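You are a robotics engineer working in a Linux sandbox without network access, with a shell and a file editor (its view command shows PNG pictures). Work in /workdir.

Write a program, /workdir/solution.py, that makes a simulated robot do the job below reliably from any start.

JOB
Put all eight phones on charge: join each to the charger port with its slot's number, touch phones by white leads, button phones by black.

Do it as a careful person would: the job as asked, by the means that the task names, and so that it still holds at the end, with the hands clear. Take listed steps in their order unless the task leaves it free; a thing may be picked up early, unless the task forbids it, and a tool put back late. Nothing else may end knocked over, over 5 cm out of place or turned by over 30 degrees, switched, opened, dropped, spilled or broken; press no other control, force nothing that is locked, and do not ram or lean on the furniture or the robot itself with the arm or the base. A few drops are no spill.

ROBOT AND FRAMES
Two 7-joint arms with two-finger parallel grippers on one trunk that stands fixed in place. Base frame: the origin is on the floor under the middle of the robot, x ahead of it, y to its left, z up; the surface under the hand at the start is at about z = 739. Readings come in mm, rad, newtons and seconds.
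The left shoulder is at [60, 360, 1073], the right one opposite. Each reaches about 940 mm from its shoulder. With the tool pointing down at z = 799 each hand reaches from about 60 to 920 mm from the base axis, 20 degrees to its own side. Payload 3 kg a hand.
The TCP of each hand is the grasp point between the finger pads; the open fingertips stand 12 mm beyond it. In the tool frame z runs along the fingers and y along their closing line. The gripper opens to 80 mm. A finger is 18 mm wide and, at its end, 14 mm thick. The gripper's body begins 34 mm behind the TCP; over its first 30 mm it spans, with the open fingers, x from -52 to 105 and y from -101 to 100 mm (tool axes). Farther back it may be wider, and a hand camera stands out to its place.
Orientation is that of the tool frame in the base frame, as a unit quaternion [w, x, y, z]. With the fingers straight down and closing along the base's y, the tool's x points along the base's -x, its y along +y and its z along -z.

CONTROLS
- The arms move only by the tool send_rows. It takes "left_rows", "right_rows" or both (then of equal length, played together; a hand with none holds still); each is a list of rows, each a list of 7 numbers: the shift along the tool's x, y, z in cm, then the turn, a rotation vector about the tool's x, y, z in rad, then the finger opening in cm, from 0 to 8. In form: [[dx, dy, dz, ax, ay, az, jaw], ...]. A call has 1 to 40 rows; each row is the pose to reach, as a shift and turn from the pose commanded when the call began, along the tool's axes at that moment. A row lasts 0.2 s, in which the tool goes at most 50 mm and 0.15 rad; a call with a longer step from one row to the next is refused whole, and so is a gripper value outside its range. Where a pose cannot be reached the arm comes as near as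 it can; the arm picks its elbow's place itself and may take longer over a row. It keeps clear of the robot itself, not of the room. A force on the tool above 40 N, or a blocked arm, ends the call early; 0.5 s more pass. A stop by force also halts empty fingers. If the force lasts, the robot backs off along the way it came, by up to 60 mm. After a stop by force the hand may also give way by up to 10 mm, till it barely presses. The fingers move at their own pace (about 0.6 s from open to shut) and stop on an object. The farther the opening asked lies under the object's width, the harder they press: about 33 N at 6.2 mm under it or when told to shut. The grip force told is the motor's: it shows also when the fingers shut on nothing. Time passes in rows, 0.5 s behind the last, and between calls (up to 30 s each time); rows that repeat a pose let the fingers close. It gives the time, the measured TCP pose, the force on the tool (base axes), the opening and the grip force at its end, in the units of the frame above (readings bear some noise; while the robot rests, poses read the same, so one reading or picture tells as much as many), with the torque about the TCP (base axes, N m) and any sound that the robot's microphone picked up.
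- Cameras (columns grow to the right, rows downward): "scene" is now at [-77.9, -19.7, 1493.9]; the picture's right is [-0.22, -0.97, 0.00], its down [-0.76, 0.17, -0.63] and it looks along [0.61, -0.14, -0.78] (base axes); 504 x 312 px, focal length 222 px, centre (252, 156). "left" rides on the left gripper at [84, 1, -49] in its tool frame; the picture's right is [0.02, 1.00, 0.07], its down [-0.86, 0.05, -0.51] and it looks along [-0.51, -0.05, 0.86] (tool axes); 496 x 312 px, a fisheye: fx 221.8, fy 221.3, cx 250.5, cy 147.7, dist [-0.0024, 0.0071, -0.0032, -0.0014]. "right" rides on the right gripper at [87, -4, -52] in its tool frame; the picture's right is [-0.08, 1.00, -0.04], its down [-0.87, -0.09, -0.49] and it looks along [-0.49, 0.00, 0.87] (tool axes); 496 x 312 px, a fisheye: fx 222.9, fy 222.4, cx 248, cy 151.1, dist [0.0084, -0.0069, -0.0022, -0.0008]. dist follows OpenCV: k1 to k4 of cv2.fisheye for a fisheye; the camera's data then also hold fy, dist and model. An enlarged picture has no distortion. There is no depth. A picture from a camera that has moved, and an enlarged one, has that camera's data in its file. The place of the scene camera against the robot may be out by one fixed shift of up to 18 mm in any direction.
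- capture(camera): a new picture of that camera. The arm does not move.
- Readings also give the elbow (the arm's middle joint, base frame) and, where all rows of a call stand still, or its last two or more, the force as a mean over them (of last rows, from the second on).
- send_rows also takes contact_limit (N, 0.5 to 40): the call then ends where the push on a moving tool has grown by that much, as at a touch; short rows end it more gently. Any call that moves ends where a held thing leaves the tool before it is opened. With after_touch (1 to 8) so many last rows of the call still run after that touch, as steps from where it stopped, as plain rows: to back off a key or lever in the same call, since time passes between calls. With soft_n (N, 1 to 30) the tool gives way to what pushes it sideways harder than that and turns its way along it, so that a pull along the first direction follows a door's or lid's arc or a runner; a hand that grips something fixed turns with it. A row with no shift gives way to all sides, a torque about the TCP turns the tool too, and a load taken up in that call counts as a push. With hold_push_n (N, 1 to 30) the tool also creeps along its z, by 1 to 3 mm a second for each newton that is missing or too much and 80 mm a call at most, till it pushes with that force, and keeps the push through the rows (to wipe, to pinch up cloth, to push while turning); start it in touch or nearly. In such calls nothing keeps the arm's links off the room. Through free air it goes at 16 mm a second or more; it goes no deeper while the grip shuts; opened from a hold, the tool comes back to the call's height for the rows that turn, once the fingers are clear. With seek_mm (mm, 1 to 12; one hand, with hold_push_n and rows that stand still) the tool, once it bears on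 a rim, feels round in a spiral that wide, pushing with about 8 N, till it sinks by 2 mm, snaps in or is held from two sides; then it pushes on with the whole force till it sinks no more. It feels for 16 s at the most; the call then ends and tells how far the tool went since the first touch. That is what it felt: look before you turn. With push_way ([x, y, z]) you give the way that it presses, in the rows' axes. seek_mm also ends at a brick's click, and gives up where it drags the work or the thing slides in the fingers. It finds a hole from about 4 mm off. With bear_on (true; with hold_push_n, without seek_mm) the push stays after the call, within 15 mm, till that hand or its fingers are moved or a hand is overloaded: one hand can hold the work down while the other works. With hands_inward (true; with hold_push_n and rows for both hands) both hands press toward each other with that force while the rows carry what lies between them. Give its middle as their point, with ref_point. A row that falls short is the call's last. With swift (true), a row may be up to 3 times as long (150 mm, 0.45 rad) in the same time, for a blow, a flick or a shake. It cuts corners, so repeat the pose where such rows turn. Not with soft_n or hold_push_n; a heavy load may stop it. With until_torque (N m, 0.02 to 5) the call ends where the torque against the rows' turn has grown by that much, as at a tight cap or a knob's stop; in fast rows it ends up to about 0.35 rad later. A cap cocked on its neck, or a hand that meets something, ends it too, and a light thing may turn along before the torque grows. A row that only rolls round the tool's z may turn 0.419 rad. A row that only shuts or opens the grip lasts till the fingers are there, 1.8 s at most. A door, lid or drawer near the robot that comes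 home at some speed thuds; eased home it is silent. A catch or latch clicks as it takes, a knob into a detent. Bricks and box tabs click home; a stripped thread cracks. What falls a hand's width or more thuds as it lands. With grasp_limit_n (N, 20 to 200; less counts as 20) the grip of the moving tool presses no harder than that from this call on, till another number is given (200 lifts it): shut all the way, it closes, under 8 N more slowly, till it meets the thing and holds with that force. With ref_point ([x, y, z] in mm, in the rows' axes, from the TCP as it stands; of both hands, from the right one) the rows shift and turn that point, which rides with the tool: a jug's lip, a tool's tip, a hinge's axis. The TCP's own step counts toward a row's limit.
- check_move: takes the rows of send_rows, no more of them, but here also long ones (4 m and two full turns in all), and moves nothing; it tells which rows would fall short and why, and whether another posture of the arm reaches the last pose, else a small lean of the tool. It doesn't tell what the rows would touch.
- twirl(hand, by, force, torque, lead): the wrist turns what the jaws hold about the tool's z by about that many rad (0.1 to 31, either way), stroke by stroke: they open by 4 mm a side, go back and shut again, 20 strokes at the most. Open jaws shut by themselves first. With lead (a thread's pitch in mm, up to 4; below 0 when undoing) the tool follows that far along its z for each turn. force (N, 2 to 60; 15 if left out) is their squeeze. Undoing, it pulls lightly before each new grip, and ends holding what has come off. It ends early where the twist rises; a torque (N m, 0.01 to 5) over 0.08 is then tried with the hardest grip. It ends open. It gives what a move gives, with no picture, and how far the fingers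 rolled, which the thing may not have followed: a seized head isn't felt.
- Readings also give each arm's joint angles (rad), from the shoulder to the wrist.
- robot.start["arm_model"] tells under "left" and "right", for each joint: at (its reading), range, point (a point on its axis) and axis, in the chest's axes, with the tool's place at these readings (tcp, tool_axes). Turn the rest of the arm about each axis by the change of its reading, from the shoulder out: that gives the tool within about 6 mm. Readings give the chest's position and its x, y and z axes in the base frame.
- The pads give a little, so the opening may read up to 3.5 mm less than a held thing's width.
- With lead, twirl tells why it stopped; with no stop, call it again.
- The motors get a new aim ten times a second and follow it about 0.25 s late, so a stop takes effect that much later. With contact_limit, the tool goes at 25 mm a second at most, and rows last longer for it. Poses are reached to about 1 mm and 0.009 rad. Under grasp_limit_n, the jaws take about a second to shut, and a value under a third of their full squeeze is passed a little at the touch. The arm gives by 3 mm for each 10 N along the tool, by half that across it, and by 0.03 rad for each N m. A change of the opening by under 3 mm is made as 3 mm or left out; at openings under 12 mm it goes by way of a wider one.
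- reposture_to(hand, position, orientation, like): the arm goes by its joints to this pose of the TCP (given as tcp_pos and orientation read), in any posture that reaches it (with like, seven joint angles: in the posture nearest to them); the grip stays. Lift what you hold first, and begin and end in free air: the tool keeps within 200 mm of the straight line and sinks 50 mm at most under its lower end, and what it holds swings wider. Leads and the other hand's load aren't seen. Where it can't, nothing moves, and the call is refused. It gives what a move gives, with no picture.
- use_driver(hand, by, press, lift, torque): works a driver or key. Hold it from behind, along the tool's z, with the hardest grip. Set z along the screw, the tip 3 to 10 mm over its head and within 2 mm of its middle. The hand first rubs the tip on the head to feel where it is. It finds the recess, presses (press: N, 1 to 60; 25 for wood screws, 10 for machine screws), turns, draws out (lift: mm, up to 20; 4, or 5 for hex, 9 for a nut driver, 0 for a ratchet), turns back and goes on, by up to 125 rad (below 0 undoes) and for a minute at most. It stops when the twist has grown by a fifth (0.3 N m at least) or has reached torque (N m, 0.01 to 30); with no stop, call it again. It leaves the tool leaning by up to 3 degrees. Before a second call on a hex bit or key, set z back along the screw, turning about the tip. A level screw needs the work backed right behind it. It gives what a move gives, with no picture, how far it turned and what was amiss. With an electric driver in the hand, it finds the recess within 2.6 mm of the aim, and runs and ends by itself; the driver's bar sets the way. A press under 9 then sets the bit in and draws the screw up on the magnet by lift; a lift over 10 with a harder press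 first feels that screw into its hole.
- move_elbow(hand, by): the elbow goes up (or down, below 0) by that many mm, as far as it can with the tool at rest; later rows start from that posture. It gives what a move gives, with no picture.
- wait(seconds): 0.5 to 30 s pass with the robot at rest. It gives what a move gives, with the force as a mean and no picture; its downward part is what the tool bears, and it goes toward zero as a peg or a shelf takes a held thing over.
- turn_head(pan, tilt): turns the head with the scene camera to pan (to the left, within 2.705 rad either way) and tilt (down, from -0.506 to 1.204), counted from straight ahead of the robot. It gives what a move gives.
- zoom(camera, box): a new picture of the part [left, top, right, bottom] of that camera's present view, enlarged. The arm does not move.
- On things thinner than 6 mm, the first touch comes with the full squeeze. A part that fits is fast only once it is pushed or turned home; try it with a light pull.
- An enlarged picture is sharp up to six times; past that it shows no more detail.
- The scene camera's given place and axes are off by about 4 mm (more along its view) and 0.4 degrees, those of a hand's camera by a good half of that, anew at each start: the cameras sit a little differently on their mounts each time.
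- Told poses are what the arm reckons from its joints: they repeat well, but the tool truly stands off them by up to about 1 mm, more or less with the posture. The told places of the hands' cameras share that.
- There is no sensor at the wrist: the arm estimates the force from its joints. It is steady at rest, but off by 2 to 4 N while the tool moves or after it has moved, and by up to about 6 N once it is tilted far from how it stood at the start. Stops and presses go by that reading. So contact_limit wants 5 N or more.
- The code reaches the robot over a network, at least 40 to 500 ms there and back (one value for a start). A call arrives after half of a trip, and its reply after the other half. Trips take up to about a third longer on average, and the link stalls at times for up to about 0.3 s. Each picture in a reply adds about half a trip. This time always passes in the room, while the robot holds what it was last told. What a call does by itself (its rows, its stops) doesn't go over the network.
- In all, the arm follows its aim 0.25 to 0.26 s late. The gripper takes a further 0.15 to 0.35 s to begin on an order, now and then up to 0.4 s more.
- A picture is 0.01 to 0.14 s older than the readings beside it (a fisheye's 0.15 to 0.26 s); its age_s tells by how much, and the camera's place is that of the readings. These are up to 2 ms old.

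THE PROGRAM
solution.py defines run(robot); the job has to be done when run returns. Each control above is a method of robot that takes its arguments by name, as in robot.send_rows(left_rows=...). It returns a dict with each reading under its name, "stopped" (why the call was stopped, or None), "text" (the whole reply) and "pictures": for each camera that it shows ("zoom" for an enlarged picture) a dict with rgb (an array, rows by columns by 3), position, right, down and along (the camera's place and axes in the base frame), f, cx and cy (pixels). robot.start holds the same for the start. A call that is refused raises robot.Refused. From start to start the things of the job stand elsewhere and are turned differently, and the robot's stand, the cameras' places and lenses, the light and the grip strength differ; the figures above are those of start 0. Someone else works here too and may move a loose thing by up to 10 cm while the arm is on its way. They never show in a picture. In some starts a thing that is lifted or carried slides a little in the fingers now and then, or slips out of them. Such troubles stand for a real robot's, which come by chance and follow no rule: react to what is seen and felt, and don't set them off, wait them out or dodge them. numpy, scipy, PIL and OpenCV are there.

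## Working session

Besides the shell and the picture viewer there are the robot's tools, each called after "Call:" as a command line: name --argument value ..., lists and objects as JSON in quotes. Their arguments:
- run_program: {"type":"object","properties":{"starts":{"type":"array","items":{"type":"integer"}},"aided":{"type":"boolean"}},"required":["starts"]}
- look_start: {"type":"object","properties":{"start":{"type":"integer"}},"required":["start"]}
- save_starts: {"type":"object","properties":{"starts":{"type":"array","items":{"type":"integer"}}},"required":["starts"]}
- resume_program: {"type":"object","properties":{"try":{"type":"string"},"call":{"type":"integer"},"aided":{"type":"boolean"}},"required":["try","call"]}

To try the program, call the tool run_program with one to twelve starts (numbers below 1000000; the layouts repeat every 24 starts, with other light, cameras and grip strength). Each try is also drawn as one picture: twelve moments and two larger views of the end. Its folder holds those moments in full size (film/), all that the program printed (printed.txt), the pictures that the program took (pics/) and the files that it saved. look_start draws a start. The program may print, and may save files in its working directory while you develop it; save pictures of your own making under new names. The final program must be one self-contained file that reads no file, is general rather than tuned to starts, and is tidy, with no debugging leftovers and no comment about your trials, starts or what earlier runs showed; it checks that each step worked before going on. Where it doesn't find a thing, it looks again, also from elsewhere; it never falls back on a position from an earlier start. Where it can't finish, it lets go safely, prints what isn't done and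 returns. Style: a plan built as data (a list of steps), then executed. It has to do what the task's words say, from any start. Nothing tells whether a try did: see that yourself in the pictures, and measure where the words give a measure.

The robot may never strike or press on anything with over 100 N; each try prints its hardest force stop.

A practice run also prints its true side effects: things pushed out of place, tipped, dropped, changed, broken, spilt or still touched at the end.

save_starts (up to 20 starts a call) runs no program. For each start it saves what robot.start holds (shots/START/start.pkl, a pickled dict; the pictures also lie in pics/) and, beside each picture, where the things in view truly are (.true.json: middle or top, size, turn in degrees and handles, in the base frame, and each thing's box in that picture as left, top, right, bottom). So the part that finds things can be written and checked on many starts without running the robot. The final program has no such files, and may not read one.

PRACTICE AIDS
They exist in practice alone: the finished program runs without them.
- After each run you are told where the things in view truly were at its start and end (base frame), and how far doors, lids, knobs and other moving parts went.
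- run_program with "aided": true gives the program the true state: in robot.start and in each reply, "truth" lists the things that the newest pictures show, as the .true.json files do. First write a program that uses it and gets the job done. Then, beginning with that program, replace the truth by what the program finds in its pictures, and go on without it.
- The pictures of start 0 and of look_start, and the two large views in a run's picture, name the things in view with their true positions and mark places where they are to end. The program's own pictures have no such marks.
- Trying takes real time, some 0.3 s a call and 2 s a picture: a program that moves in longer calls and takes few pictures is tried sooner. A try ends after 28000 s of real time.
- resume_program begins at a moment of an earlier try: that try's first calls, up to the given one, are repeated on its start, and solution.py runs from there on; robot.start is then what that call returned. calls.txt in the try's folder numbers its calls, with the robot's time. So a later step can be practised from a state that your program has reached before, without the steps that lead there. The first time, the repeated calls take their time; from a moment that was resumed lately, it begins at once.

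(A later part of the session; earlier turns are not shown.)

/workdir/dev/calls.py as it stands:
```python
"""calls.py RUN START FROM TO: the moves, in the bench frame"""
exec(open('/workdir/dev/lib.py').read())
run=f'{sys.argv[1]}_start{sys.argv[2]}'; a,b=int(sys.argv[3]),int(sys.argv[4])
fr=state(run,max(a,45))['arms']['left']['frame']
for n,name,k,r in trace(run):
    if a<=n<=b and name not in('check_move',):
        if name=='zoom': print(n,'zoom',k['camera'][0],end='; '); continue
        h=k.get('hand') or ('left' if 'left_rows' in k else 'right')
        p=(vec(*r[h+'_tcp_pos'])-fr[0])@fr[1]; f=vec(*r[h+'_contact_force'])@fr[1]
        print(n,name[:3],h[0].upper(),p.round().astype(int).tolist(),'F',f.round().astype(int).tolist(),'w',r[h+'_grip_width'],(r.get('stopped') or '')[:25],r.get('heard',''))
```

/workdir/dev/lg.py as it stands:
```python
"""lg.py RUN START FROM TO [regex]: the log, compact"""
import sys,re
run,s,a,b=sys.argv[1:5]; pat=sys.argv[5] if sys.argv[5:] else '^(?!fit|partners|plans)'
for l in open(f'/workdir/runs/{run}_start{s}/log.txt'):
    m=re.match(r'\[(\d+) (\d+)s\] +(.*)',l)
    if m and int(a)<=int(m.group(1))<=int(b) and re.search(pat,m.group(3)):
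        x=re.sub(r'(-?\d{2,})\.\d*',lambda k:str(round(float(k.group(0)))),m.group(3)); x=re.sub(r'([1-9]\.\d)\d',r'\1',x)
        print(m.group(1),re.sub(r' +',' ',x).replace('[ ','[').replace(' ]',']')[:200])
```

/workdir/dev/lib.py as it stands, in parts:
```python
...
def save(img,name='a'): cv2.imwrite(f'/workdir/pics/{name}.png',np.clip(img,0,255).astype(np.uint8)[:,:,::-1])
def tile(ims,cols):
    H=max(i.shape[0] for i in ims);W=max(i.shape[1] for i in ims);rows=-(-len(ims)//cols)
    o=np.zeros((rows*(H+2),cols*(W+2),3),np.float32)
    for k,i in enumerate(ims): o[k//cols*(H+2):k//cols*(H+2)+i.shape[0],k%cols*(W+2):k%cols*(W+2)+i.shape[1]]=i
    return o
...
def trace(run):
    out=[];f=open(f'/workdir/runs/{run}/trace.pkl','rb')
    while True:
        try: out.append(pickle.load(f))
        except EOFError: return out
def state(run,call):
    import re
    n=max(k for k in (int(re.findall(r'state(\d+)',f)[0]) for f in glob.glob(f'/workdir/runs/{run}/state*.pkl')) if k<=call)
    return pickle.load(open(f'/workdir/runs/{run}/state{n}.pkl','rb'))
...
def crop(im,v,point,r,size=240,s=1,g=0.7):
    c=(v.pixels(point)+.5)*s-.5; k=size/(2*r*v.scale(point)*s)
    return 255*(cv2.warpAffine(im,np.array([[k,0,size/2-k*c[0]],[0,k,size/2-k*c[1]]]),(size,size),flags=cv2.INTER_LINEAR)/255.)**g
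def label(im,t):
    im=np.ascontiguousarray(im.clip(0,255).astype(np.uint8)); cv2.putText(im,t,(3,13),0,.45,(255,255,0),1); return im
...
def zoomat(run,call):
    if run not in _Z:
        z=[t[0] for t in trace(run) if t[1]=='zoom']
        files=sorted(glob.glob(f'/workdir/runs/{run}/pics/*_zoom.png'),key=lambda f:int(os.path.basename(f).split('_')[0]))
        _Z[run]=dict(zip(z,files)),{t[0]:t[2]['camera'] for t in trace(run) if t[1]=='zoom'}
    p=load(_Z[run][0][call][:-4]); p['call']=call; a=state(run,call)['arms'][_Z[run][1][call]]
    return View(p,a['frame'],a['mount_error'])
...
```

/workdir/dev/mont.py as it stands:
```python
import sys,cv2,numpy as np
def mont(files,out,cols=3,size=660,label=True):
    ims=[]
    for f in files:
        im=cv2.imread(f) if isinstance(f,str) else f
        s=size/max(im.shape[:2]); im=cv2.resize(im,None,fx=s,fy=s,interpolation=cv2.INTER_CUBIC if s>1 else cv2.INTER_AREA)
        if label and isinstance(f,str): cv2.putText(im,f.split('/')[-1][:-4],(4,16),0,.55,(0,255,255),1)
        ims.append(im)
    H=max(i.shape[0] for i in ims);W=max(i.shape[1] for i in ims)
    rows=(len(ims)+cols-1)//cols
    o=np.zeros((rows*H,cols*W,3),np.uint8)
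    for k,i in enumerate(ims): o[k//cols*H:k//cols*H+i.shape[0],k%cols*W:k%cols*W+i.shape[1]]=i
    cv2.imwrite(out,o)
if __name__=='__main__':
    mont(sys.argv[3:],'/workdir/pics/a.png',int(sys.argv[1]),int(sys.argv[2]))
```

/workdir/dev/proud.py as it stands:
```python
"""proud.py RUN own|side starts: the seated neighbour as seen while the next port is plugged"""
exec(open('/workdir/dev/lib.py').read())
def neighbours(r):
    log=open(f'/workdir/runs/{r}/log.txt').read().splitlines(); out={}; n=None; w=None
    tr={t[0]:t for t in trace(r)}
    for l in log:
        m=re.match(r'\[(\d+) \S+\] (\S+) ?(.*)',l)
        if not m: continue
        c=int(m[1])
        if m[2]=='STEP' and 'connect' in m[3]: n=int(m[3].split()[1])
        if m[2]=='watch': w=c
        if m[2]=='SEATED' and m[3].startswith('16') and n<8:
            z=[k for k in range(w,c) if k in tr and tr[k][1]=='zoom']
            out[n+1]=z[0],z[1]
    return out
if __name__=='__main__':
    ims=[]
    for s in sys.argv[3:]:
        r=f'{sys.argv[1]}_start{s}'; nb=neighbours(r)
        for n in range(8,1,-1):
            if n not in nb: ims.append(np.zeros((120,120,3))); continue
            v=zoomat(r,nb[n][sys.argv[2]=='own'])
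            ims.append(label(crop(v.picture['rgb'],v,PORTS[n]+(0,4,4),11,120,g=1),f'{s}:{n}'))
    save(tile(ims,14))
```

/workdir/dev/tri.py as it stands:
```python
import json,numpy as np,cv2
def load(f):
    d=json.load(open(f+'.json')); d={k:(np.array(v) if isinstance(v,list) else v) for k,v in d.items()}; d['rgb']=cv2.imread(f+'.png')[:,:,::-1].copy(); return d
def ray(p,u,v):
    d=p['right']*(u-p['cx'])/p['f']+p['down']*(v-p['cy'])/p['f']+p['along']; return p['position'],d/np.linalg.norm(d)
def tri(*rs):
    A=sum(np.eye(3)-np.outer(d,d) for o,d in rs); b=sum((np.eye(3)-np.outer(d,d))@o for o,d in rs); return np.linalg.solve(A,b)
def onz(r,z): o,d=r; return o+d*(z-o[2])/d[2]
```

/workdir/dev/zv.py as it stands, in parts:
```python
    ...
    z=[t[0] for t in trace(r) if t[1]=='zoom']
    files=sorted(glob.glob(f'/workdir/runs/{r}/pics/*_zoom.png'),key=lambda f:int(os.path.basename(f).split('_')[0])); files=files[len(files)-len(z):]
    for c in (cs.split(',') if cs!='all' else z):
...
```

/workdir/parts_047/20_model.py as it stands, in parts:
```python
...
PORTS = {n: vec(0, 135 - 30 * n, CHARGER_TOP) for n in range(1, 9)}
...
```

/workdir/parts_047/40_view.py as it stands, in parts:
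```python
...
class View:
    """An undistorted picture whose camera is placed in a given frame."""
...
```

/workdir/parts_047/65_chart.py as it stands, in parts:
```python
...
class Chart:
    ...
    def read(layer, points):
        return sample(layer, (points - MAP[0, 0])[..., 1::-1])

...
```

View /workdir/pics/a.png

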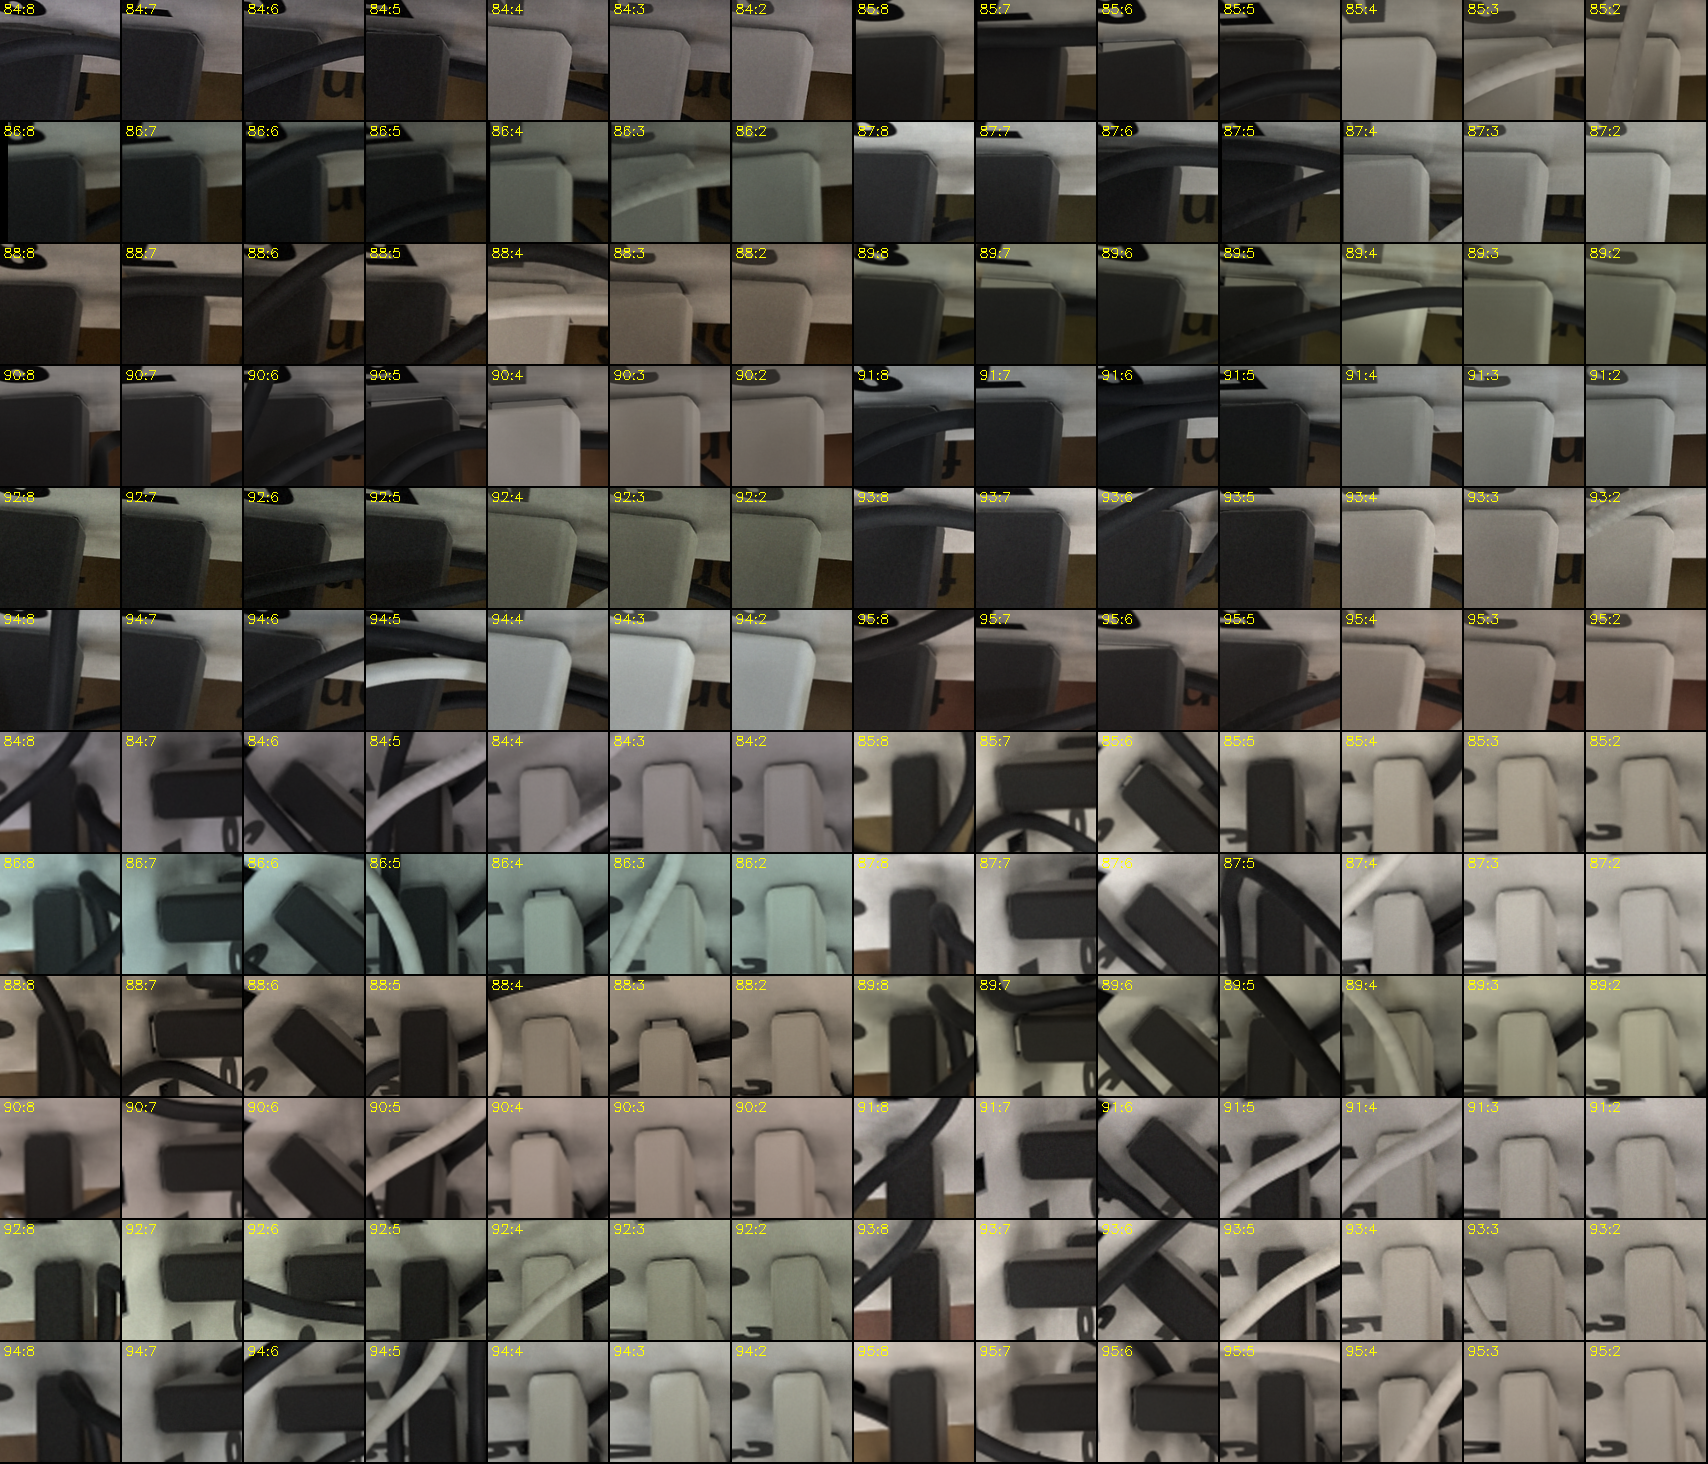

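```bash
cd /workdir && python - <<'E'
exec(open('dev/lib.py').read())
for t in trace('049_start66')[:12]:
    print(t[0],t[1],[k for k in t[3] if 'tru' in k], str(t[3].get('truth'))[:300])
mx=[];mn=[]
for f in glob.glob('runs/04[47]_start*/log.txt'):
    L=open(f).read().splitlines()
    for i,l in enumerate(L):
        if 'SEATED 16' in l and 'push' in L[i-1] and 'push' in L[i-2]:
            mn.append(float(L[i-1].split('push')[1].split()[0])); mx.append(float(L[i-2].split('push')[1].split()[0]))
print(np.sort(mx)[-40:]); print(np.sort(mn)[:40])
E
python dev/lg.py 047 89 227 420 "probe|push|SEATED|watch|STEP"; python dev/lg.py 047 85 427 660 "probe|push|SEATED|watch|STEP"
```

```text
598 reposture_to ['truth'] [{'name': 'charging lead', 'centre': [626.0, 145.0, 742.0], 'corners': [[590.0, 60.0, 745.0], [631.0, 53.0, 744.0], [656.0, 215.0, 742.0], [623.0, 218.0, 742.0]], 'top_z': 745.0}, {'name': 'charger plug', 'centre': [586.0, 41.0, 745.0], 'size': [16.0, 9.0, 41.0], 'yaw': 170.0, 'tilt': 90, 'foot_top_
599 send_rows ['truth'] [{'name': 'charging lead', 'centre': [626.0, 145.0, 742.0], 'corners': [[590.0, 60.0, 745.0], [631.0, 53.0, 744.0], [656.0, 215.0, 742.0], [623.0, 218.0, 742.0]], 'top_z': 745.0}, {'name': 'charger plug', 'centre': [586.0, 41.0, 745.0], 'size': [16.0, 9.0, 41.0], 'yaw': 170.0, 'tilt': 90, 'foot_top_
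600 send_rows ['truth'] [{'name': 'charging lead', 'centre': [626.0, 145.0, 742.0], 'corners': [[590.0, 60.0, 745.0], [631.0, 53.0, 744.0], [656.0, 215.0, 742.0], [623.0, 218.0, 742.0]], 'top_z': 745.0}, {'name': 'charger plug', 'centre': [586.0, 41.0, 745.0], 'size': [16.0, 9.0, 41.0], 'yaw': 170.0, 'tilt': 90, 'foot_top_
601 send_rows ['truth'] [{'name': 'charging lead', 'centre': [626.0, 145.0, 742.0], 'corners': [[590.0, 60.0, 745.0], [631.0, 53.0, 744.0], [656.0, 215.0, 742.0], [623.0, 218.0, 742.0]], 'top_z': 745.0}, {'name': 'charger plug', 'centre': [586.0, 41.0, 745.0], 'size': [16.0, 9.0, 41.0], 'yaw': 170.0, 'tilt': 90, 'foot_top_
602 send_rows ['truth'] [{'name': 'charging lead', 'centre': [626.0, 145.0, 742.0], 'corners': [[590.0, 60.0, 745.0], [631.0, 53.0, 744.0], [656.0, 215.0, 742.0], [623.0, 218.0, 742.0]], 'top_z': 745.0}, {'name': 'charger plug', 'centre': [586.0, 41.0, 745.0], 'size': [16.0, 9.0, 41.0], 'yaw': 170.0, 'tilt': 90, 'foot_top_
603 zoom ['truth'] [{'name': 'charging lead', 'centre': [626.0, 145.0, 742.0], 'corners': [[590.0, 60.0, 745.0], [631.0, 53.0, 744.0], [656.0, 215.0, 742.0], [623.0, 218.0, 742.0]], 'top_z': 745.0}, {'name': 'charger plug', 'centre': [586.0, 41.0, 745.0], 'size': [16.0, 9.0, 41.0], 'yaw': 170.0, 'tilt': 90, 'foot_top_
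604 send_rows ['truth'] [{'name': 'charging lead', 'centre': [626.0, 145.0, 742.0], 'corners': [[590.0, 60.0, 745.0], [631.0, 53.0, 744.0], [656.0, 215.0, 742.0], [623.0, 218.0, 742.0]], 'top_z': 745.0}, {'name': 'charger plug', 'centre': [586.0, 41.0, 745.0], 'size': [16.0, 9.0, 41.0], 'yaw': 170.0, 'tilt': 90, 'foot_top_
605 zoom ['truth'] [{'name': 'charging lead', 'centre': [626.0, 145.0, 742.0], 'corners': [[590.0, 60.0, 745.0], [631.0, 53.0, 744.0], [656.0, 215.0, 742.0], [623.0, 218.0, 742.0]], 'top_z': 745.0}, {'name': 'charger plug', 'centre': [586.0, 41.0, 745.0], 'size': [16.0, 9.0, 41.0], 'yaw': 170.0, 'tilt': 90, 'foot_top_
606 send_rows ['truth'] [{'name': 'charging lead', 'centre': [626.0, 145.0, 742.0], 'corners': [[590.0, 60.0, 745.0], [631.0, 53.0, 744.0], [656.0, 215.0, 742.0], [623.0, 218.0, 742.0]], 'top_z': 745.0}, {'name': 'charger plug', 'centre': [586.0, 41.0, 745.0], 'size': [16.0, 9.0, 41.0], 'yaw': 170.0, 'tilt': 90, 'foot_top_
607 zoom ['truth'] [{'name': 'charging lead', 'centre': [626.0, 145.0, 742.0], 'corners': [[590.0, 60.0, 745.0], [631.0, 53.0, 744.0], [656.0, 215.0, 742.0], [623.0, 218.0, 742.0]], 'top_z': 745.0}, {'name': 'charger plug', 'centre': [586.0, 41.0, 745.0], 'size': [16.0, 9.0, 41.0], 'yaw': 170.0, 'tilt': 90, 'foot_top_
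608 send_rows ['truth'] [{'name': 'charging lead', 'centre': [626.0, 145.0, 742.0], 'corners': [[590.0, 60.0, 745.0], [631.0, 53.0, 744.0], [656.0, 215.0, 742.0], [623.0, 218.0, 742.0]], 'top_z': 745.0}, {'name': 'charger plug', 'centre': [586.0, 41.0, 745.0], 'size': [16.0, 9.0, 41.0], 'yaw': 170.0, 'tilt': 90, 'foot_top_
609 zoom ['truth'] [{'name': 'charging lead', 'centre': [626.0, 145.0, 742.0], 'corners': [[590.0, 60.0, 745.0], [631.0, 53.0, 744.0], [656.0, 215.0, 742.0], [623.0, 218.0, 742.0]], 'top_z': 745.0}, {'name': 'charger plug', 'centre': [586.0, 41.0, 745.0], 'size': [16.0, 9.0, 41.0], 'yaw': 170.0, 'tilt': 90, 'foot_top_
[7.12 7.12 7.14 7.17 7.17 7.17 7.2  7.2  7.24 7.24 7.24 7.25 7.27 7.28 7.29 7.29 7.3  7.32 7.33 7.35 7.39 7.4  7.41 7.44 7.47 7.47 7.5  7.52 7.54 7.55 7.57 7.59 7.62
 7.65 7.77 7.78 7.79 7.83 7.99 8.21]
[6.88 7.3  7.32 7.44 7.5  7.51 7.57 7.58 7.6  7.61 7.65 7.66 7.68 7.75 7.77 7.78 7.8  7.81 7.88 7.89 7.92 7.93 7.96 7.96 7.97 7.99 7.99 8.01 8.02 8.02 8.06 8.07 8.1
 8.1  8.12 8.14 8.17 8.19 8.19 8.2 ]
227 STEP connect 7
290 watch 1.4 [50 179 203] [-0.02 -0.03 0.55 2.4 0.9 0.65 -1.7]
304 probe (0, 0) 3.0 [1.7 1.5 6.1] [0.85 -0.12 -3.0]
305 push 3.8 [-1.3 1.6 11] 15
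306 push 4.9 [-1.1 1.6 15] 15
307 push 7.3 [-2.3 2.4 15] 15
308 push 9.1 [-2.2 2.1 17] 15
309 SEATED 16 (0, 0) 9.1 23 [0.74 -0.11 -9.1]
373 watch 1.4 [129 139 266] [-0.2 0.12 0.69 2.1 0.62 0.77 -1.5]
383 probe (0, 0) 4.2 [-0.74 -0.54 4.] [-0.05 0.03 -4.2]
384 push 6.5 [-2.5 0.7 3.6] 8.6
385 push 8.3 [-1.6 0.73 5.1] 8.6
386 push 9.6 [-2.4 0.79 9.9] 8.6
387 push 10 [-3.0 1.0 13] 8.6
388 push 14 [-2.7 1.3 13] 8.6
389 SEATED 9.5 (0, 0) 14 17 [-0.02 -0.22 -14]
397 STEP connect 6
427 STEP connect 6
538 watch 1.4 [-5.5 167 125] [-0.29 0.7 0.84 2.1 2.2 0.55 1.3]
552 probe (0, 0) 2.8 [0.85 -0.75 6.3] [0.14 -0.56 -2.8]
553 push 3.7 [1.6 -1.7 9.3] 15
554 push 5.7 [1.1 -0.83 10] 15
555 push 6.4 [-0.97 -1.9 15] 15
556 push 9.0 [1.4 -0.11 14] 15
557 SEATED 16 (0, 0) 9.3 21 [0.39 -0.35 -9.3]
620 watch 1.4 [120 230 264] [-0.28 0.65 0.81 1.6 0.08 0.93 -1.4]
630 probe (0, 0) 3.7 [0.8 -0.05 1.2] [-0.43 -0.11 -3.7]
631 push 5.0 [-0.97 -1.9 4.1] 8.8
632 push 7.6 [-0.45 -0.73 5.] 8.8
633 push 8.5 [-0.83 -1.0 9.1] 8.8
634 push 9.6 [0.87 -2.5 12] 8.8
635 push 12 [-1.2 -1.1 14] 8.8
636 push 14 [-1.6 -1.7 14] 8.8
637 SEATED 9.5 (0, 0) 14 18 [0.22 0.15 -14]
645 STEP connect 5
```

```bash
cd /workdir && python - <<'E'
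exec(open('dev/lib.py').read())
T=trace('049_start66')
print([(th['name'],th['centre']) for th in T[20][3]['truth'] if 'charger' in th['name']])
print(len({str(t[3]['truth']) for t in T}))
for t in T[::6]:
    print(t[0],t[1],[(th['centre'],th['tilt']) for th in t[3]['truth'] if th['name']=='charger plug' and th['centre'][2]>770])
E
```

```text
[('charger plug', [586.0, 41.0, 745.0]), ('charger plug', [559.0, -379.0, 745.0]), ('charger plug', [523.0, -283.0, 782.0]), ('charger plug', [526.0, -253.0, 782.0])]
64
598 reposture_to [([523.0, -283.0, 782.0], 2), ([526.0, -253.0, 782.0], 1)]
604 send_rows [([523.0, -283.0, 782.0], 2), ([526.0, -253.0, 782.0], 1)]
610 send_rows [([523.0, -283.0, 782.0], 2), ([526.0, -253.0, 782.0], 1)]
616 send_rows [([523.0, -283.0, 782.0], 2), ([526.0, -253.0, 782.0], 1)]
622 send_rows [([524.0, -283.0, 782.0], 2), ([526.0, -253.0, 782.0], 1)]
628 send_rows [([524.0, -283.0, 782.0], 2), ([526.0, -253.0, 782.0], 1)]
634 send_rows [([524.0, -283.0, 782.0], 2), ([526.0, -253.0, 782.0], 1)]
640 send_rows [([524.0, -283.0, 782.0], 2), ([526.0, -253.0, 782.0], 1)]
646 send_rows [([524.0, -283.0, 782.0], 2), ([526.0, -253.0, 782.0], 1)]
652 send_rows [([524.0, -283.0, 782.0], 2), ([526.0, -253.0, 782.0], 1)]
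658 zoom [([524.0, -283.0, 782.0], 2), ([526.0, -253.0, 782.0], 1)]
664 zoom [([524.0, -283.0, 782.0], 2), ([526.0, -253.0, 782.0], 1)]
670 zoom [([524.0, -283.0, 782.0], 2), ([526.0, -253.0, 782.0], 1)]
676 zoom [([524.0, -283.0, 782.0], 2), ([526.0, -253.0, 782.0], 1)]
682 zoom [([524.0, -283.0, 782.0], 2), ([526.0, -253.0, 782.0], 1)]
688 zoom [([524.0, -283.0, 782.0], 2), ([526.0, -253.0, 782.0], 1)]
694 zoom [([524.0, -283.0, 782.0], 2), ([526.0, -253.0, 782.0], 1)]
700 zoom [([524.0, -283.0, 782.0], 2), ([526.0, -253.0, 782.0], 1)]
706 zoom [([524.0, -283.0, 782.0], 2), ([526.0, -253.0, 782.0], 1)]
```

```bash
cd /workdir && cat > dev/replay.py <<'E'
"""replay.py RUN_startN FROM TO: a solution.py that repeats these calls and prints the true changes of seated charger plugs"""
exec(open('/workdir/dev/lib.py').read())
r,a,b=sys.argv[1],int(sys.argv[2]),int(sys.argv[3])
calls=[t[:3] for t in trace(r) if a<t[0]<=b and t[1] not in ('zoom','check_move')]
open('/workdir/solution.py','w').write(f'''import pickle
CALLS=pickle.loads({pickle.dumps(calls)!r})
def run(robot):
    last=None
    robot.capture(camera="right"); robot.capture(camera="left")
    for c,n,k in CALLS:
        try: r=getattr(robot,n)(**k)
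        except robot.Refused: continue
        now=[(*map(int,t["centre"]),t["tilt"],*map(int,t["foot_top_z"])) for t in r["truth"] if t["name"]=="charger plug" and t["tilt"]<30 and t["centre"][2]<830]
        if now!=last: print(c,r.get("heard",""),*now,end=" | ")
        last=now
''')
E
python dev/replay.py 047_start89 302 470; python dev/calls.py 047 89 303 325 | cut -c1-90
```

```text
303 sen R [-6, -74, 66] F [-3, -1, 2] w 15.1  
304 sen R [-5, -75, 62] F [-1, 1, 8] w 15.1  
305 sen R [-5, -75, 61] F [-1, 2, 11] w 15.1  
306 sen R [-6, -75, 60] F [-1, 2, 15] w 15.1  
307 sen R [-6, -75, 58] F [-2, 2, 15] w 15.1  
308 sen R [-6, -75, 56] F [-2, 2, 17] w 15.1  snap
309 sen R [-6, -75, 56] F [-1, 3, 25] w 15.1  
310 sen R [-6, -75, 56] F [-3, 1, 5] w 15.1  
311 sen R [-6, -74, 54] F [-2, 0, 2] w 17.9  
312 sen R [-36, -74, 60] F [-3, 3, 1] w 17.9  
313 rep L [22, 630, 466] F [0, -2, 1] w 25.2  
314 rep L [-3, 751, 432] F [-2, -1, 3] w 25.2  
315 sen R [-36, -62, 60] F [-2, 1, 1] w 38.0  
316 sen R [-36, -50, 60] F [-1, 1, 1] w 59.0  
317 sen R [-35, -38, 60] F [-2, 1, 1] w 80.1  
318 sen R [-62, -26, 193] F [-1, 1, 1] w 80.1  
319 sen R [-65, 41, 319] F [-2, 0, 1] w 80.1  
320 sen R [-66, 52, 339] F [-1, 1, 0] w 80.1  
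321 rep R [-129, 160, 435] F [0, 2, 0] w 80.1  
322 rep R [-78, -356, 464] F [1, 0, -1] w 80.1  
323 rep R [-101, -531, 431] F [0, 2, 0] w 80.1  
324 rep L [-1, 215, 390] F [0, 2, 1] w 25.2  
325 zoom l; 
```

Call:
resume_program --try "047_start89" --call 302 --aided true

```text
start 89: the program ran to its end; ended at 702 s after 116 calls; force stops 0; side effects: none; picture: runs/050_start89/film.png
truly, at the start (base frame, mm): charging lead middle [495.0, 235.0, 749.0]; charger plug middle [473.0, 131.0, 751.0], turned 176.0 degrees; phone plug middle [488.0, 126.0, 751.0], turned 173.0 degrees; charging lead middle [662.0, 115.0, 749.0]; charger plug middle [641.0, 6.0, 751.0], turned -180.0 degrees; phone plug middle [683.0, 8.0, 751.0], turned -180.0 degrees; charging lead middle [486.0, -421.0, 749.0]; charger plug middle [476.0, -310.0, 751.0], turned -5.0 degrees; phone plug middle [517.0, -316.0, 751.0], turned -5.0 degrees; charging lead middle [681.0, -288.0, 749.0]; charger plug middle [648.0, -183.0, 751.0], turned 7.0 degrees; phone plug middle [690.0, -179.0, 751.0], turned 7.0 degrees; charging lead middle [252.0, 152.0, 749.0]; charger plug middle [260.0, 41.0, 751.0], turned -165.0 degrees; phone plug middle [301.0, 50.0, 752.0], turned -165.0 degrees; charging lead middle [413.0, 176.0, 749.0]
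truly, at the end (base frame, mm): charging lead middle [495.0, 235.0, 749.0]; charger plug middle [473.0, 131.0, 751.0], turned 176.0 degrees; phone plug middle [488.0, 126.0, 751.0], turned 173.0 degrees; charging lead middle [662.0, 115.0, 749.0]; phone plug middle [683.0, 8.0, 751.0], turned -180.0 degrees; charging lead middle [486.0, -421.0, 749.0]; charger plug middle [476.0, -310.0, 751.0], turned -5.0 degrees; charging lead middle [482.0, -224.0, 839.0]; phone plug middle [527.0, -230.0, 883.0], turned 95.0 degrees; charging lead middle [478.0, -204.0, 855.0]; charger plug middle [431.0, -180.0, 789.0], turned -85.0 degrees; phone plug middle [520.0, -142.0, 883.0], turned 95.0 degrees; charging lead middle [292.0, -498.0, 749.0]; charger plug middle [308.0, -388.0, 751.0], turned -19.0 degrees; charging lead middle [266.0, -45.0, 750.0]; charger plug middle [325.0, 93.0, 754.0], turned -32.0 degrees
303  (433, -210, 789, 1, 768, 809) (430, -180, 799, 2, 778, 819) | 304  (433, -210, 789, 1, 768, 809) (431, -180, 795, 1, 774, 815) | 305  (433, -210, 789, 1, 768, 809) (431, -180, 794, 0, 773, 814) | 306  (433, -210, 789, 1, 768, 809) (431, -180, 793, 0, 772, 813) | 307  (433, -210, 789, 1, 768, 809) (431, -180, 791, 0, 770, 811) | 308 snap (433, -210, 789, 1, 768, 809) (431, -180, 789, 0, 768, 809) | 309  (433, -210, 789, 1, 768, 809) (431, -180, 788, 0, 768, 809) | 310  (433, -210, 789, 1, 768, 809) (431, -180, 789, 0, 768, 809) | 311  (433, -210, 789, 2, 768, 810) (431, -180, 789, 1, 768, 809) | 312  (433, -210, 789, 2, 768, 810) (431, -180, 789, 0, 768, 809) | 349  (433, -210, 789, 2, 768, 810) (431, -180, 789, 1, 768, 809) | 353  (433, -210, 789, 2, 768, 810) (430, -180, 789, 1, 768, 809) | 361  (433, -210, 789, 2, 768, 810) (431, -180, 789, 1, 768, 809) | 373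  (433, -210, 789, 2, 768, 810) (431, -180, 789, 0, 768, 809) | 385  (433, -210, 789, 2, 768, 810) (431, -180, 789, 1, 768, 809) |
```

```bash
cd /workdir && python dev/lg.py 047 89 397 600 "reach|watch|STEP|offered"; python dev/replay.py 047_start89 302 575
```

```text
397 STEP connect 6
422 reach right black 16 [-143 -116 5.1] 105 hold 11 3.1 0 to [-85 199 12]
468 reach right black 16 [-106 176 6.2] 53 hold 48 0.00 0 to [-85 198 12]
513 reach left black 16 [-94 137 5.0] -129 hold -2.0 0 -0.10 to [-98 157 452]
537 offered [-120 84 435] 15 [0.38 -0.43 0.2 2.4 1.2 1.4 -0.94]
561 watch 1.4 [-8.2 163 134] [-0.62 0.28 1.1 2.7 2.6 0.83 1.2]
```

Call:
resume_program --try "047_start89" --call 302 --aided true

```text
start 89: the program ran to its end; ended at 842 s after 200 calls; force stops 0; side effects: ch lead7 a is still touched; ch lead7 is still touched; picture: runs/051_start89/film.png
truly, at the start (base frame, mm): charging lead middle [495.0, 235.0, 749.0]; charger plug middle [473.0, 131.0, 751.0], turned 176.0 degrees; phone plug middle [488.0, 126.0, 751.0], turned 173.0 degrees; charging lead middle [662.0, 115.0, 749.0]; charger plug middle [641.0, 6.0, 751.0], turned -180.0 degrees; phone plug middle [683.0, 8.0, 751.0], turned -180.0 degrees; charging lead middle [486.0, -421.0, 749.0]; charger plug middle [476.0, -310.0, 751.0], turned -5.0 degrees; phone plug middle [517.0, -316.0, 751.0], turned -5.0 degrees; charging lead middle [681.0, -288.0, 749.0]; charger plug middle [648.0, -183.0, 751.0], turned 7.0 degrees; phone plug middle [690.0, -179.0, 751.0], turned 7.0 degrees; charging lead middle [252.0, 152.0, 749.0]; charger plug middle [260.0, 41.0, 751.0], turned -165.0 degrees; phone plug middle [301.0, 50.0, 752.0], turned -165.0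 degrees; charging lead middle [413.0, 176.0, 749.0]
truly, at the end (base frame, mm): charging lead middle [495.0, 235.0, 749.0]; charger plug middle [473.0, 131.0, 751.0], turned 176.0 degrees; phone plug middle [488.0, 126.0, 751.0], turned 173.0 degrees; charging lead middle [662.0, 115.0, 749.0]; phone plug middle [683.0, 8.0, 751.0], turned -180.0 degrees; charging lead middle [486.0, -421.0, 749.0]; charger plug middle [476.0, -310.0, 751.0], turned -5.0 degrees; charging lead middle [483.0, -224.0, 839.0]; charger plug middle [433.0, -210.0, 789.0], turned -85.0 degrees; phone plug middle [527.0, -230.0, 883.0], turned 95.0 degrees; charging lead middle [476.0, -204.0, 859.0]; charger plug middle [431.0, -180.0, 789.0], turned -85.0 degrees; phone plug middle [520.0, -142.0, 883.0], turned 95.0 degrees; charger plug middle [308.0, -388.0, 751.0], turned -19.0 degrees; charging lead middle [386.0, -158.0, 781.0]; charger plug middle [430.0, -150.0, 794.0], turned -85.0 degrees
303  (433, -210, 789, 1, 768, 809) (430, -180, 799, 2, 778, 819) | 304  (433, -210, 789, 1, 768, 809) (431, -180, 795, 1, 774, 815) | 305  (433, -210, 789, 1, 768, 809) (431, -180, 794, 0, 773, 814) | 306  (433, -210, 789, 1, 768, 809) (431, -180, 793, 0, 772, 813) | 307  (433, -210, 789, 1, 768, 809) (431, -180, 790, 0, 770, 811) | 308 snap (433, -210, 789, 1, 768, 809) (431, -180, 789, 0, 768, 809) | 309  (433, -210, 789, 1, 768, 809) (431, -180, 788, 0, 768, 809) | 310  (433, -210, 789, 1, 768, 809) (431, -180, 789, 0, 768, 809) | 311  (433, -210, 789, 2, 768, 810) (431, -180, 789, 1, 768, 809) | 312  (433, -210, 789, 2, 768, 810) (431, -180, 789, 0, 768, 809) | 349  (433, -210, 789, 2, 768, 810) (431, -180, 789, 1, 768, 809) | 353  (433, -210, 789, 2, 768, 810) (430, -180, 789, 1, 768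, 809) | 361  (433, -210, 789, 2, 768, 810) (431, -180, 789, 1, 768, 809) | 373  (433, -210, 789, 2, 768, 810) (431, -180, 789, 0, 768, 809) | 386  (433, -210, 789, 2, 768, 810) (431, -180, 789, 1, 768, 809) |
```

```bash
cd /workdir && cat > /tmp/p2.py <<'E'
__name__='x'
exec(open('/workdir/dev/proud.py').read())
ims=[]
for a in sys.argv[1:]:
    s,n=a.split(':'); n=int(n); r=f'047_start{s}'; nb=neighbours(r)
    z=[t[0] for t in trace(r) if t[1]=='zoom']
    k=z.index(nb[n+1][0])
    for c,R in ((z[k+4],22),(nb[n][0],22),(nb[n][1],15)):
        v=zoomat(r,c); ims.append(label(crop(v.picture['rgb'],v,PORTS[n]+(0,0,4),R,205,g=.6),f'{a} {c}'))
    files=sorted(glob.glob(f'/workdir/runs/{r}/pics/*_zoom.png'),key=lambda f:int(os.path.basename(f).split('_')[0]))
    v=View(load(files[-4][:-4]),state(r,9999)['arms']['left']['frame'])
    ims.append(label(crop(v.picture['rgb'],v,PORTS[n]+(0,0,8),45,205,g=.6),'end'))
save(tile(ims,8))
E
python /tmp/p2.py 85:6 86:4 87:4 88:7 89:7 89:5 90:5 90:4 95:6 95:4 94:5 88:3
```

```text
(no output)
```

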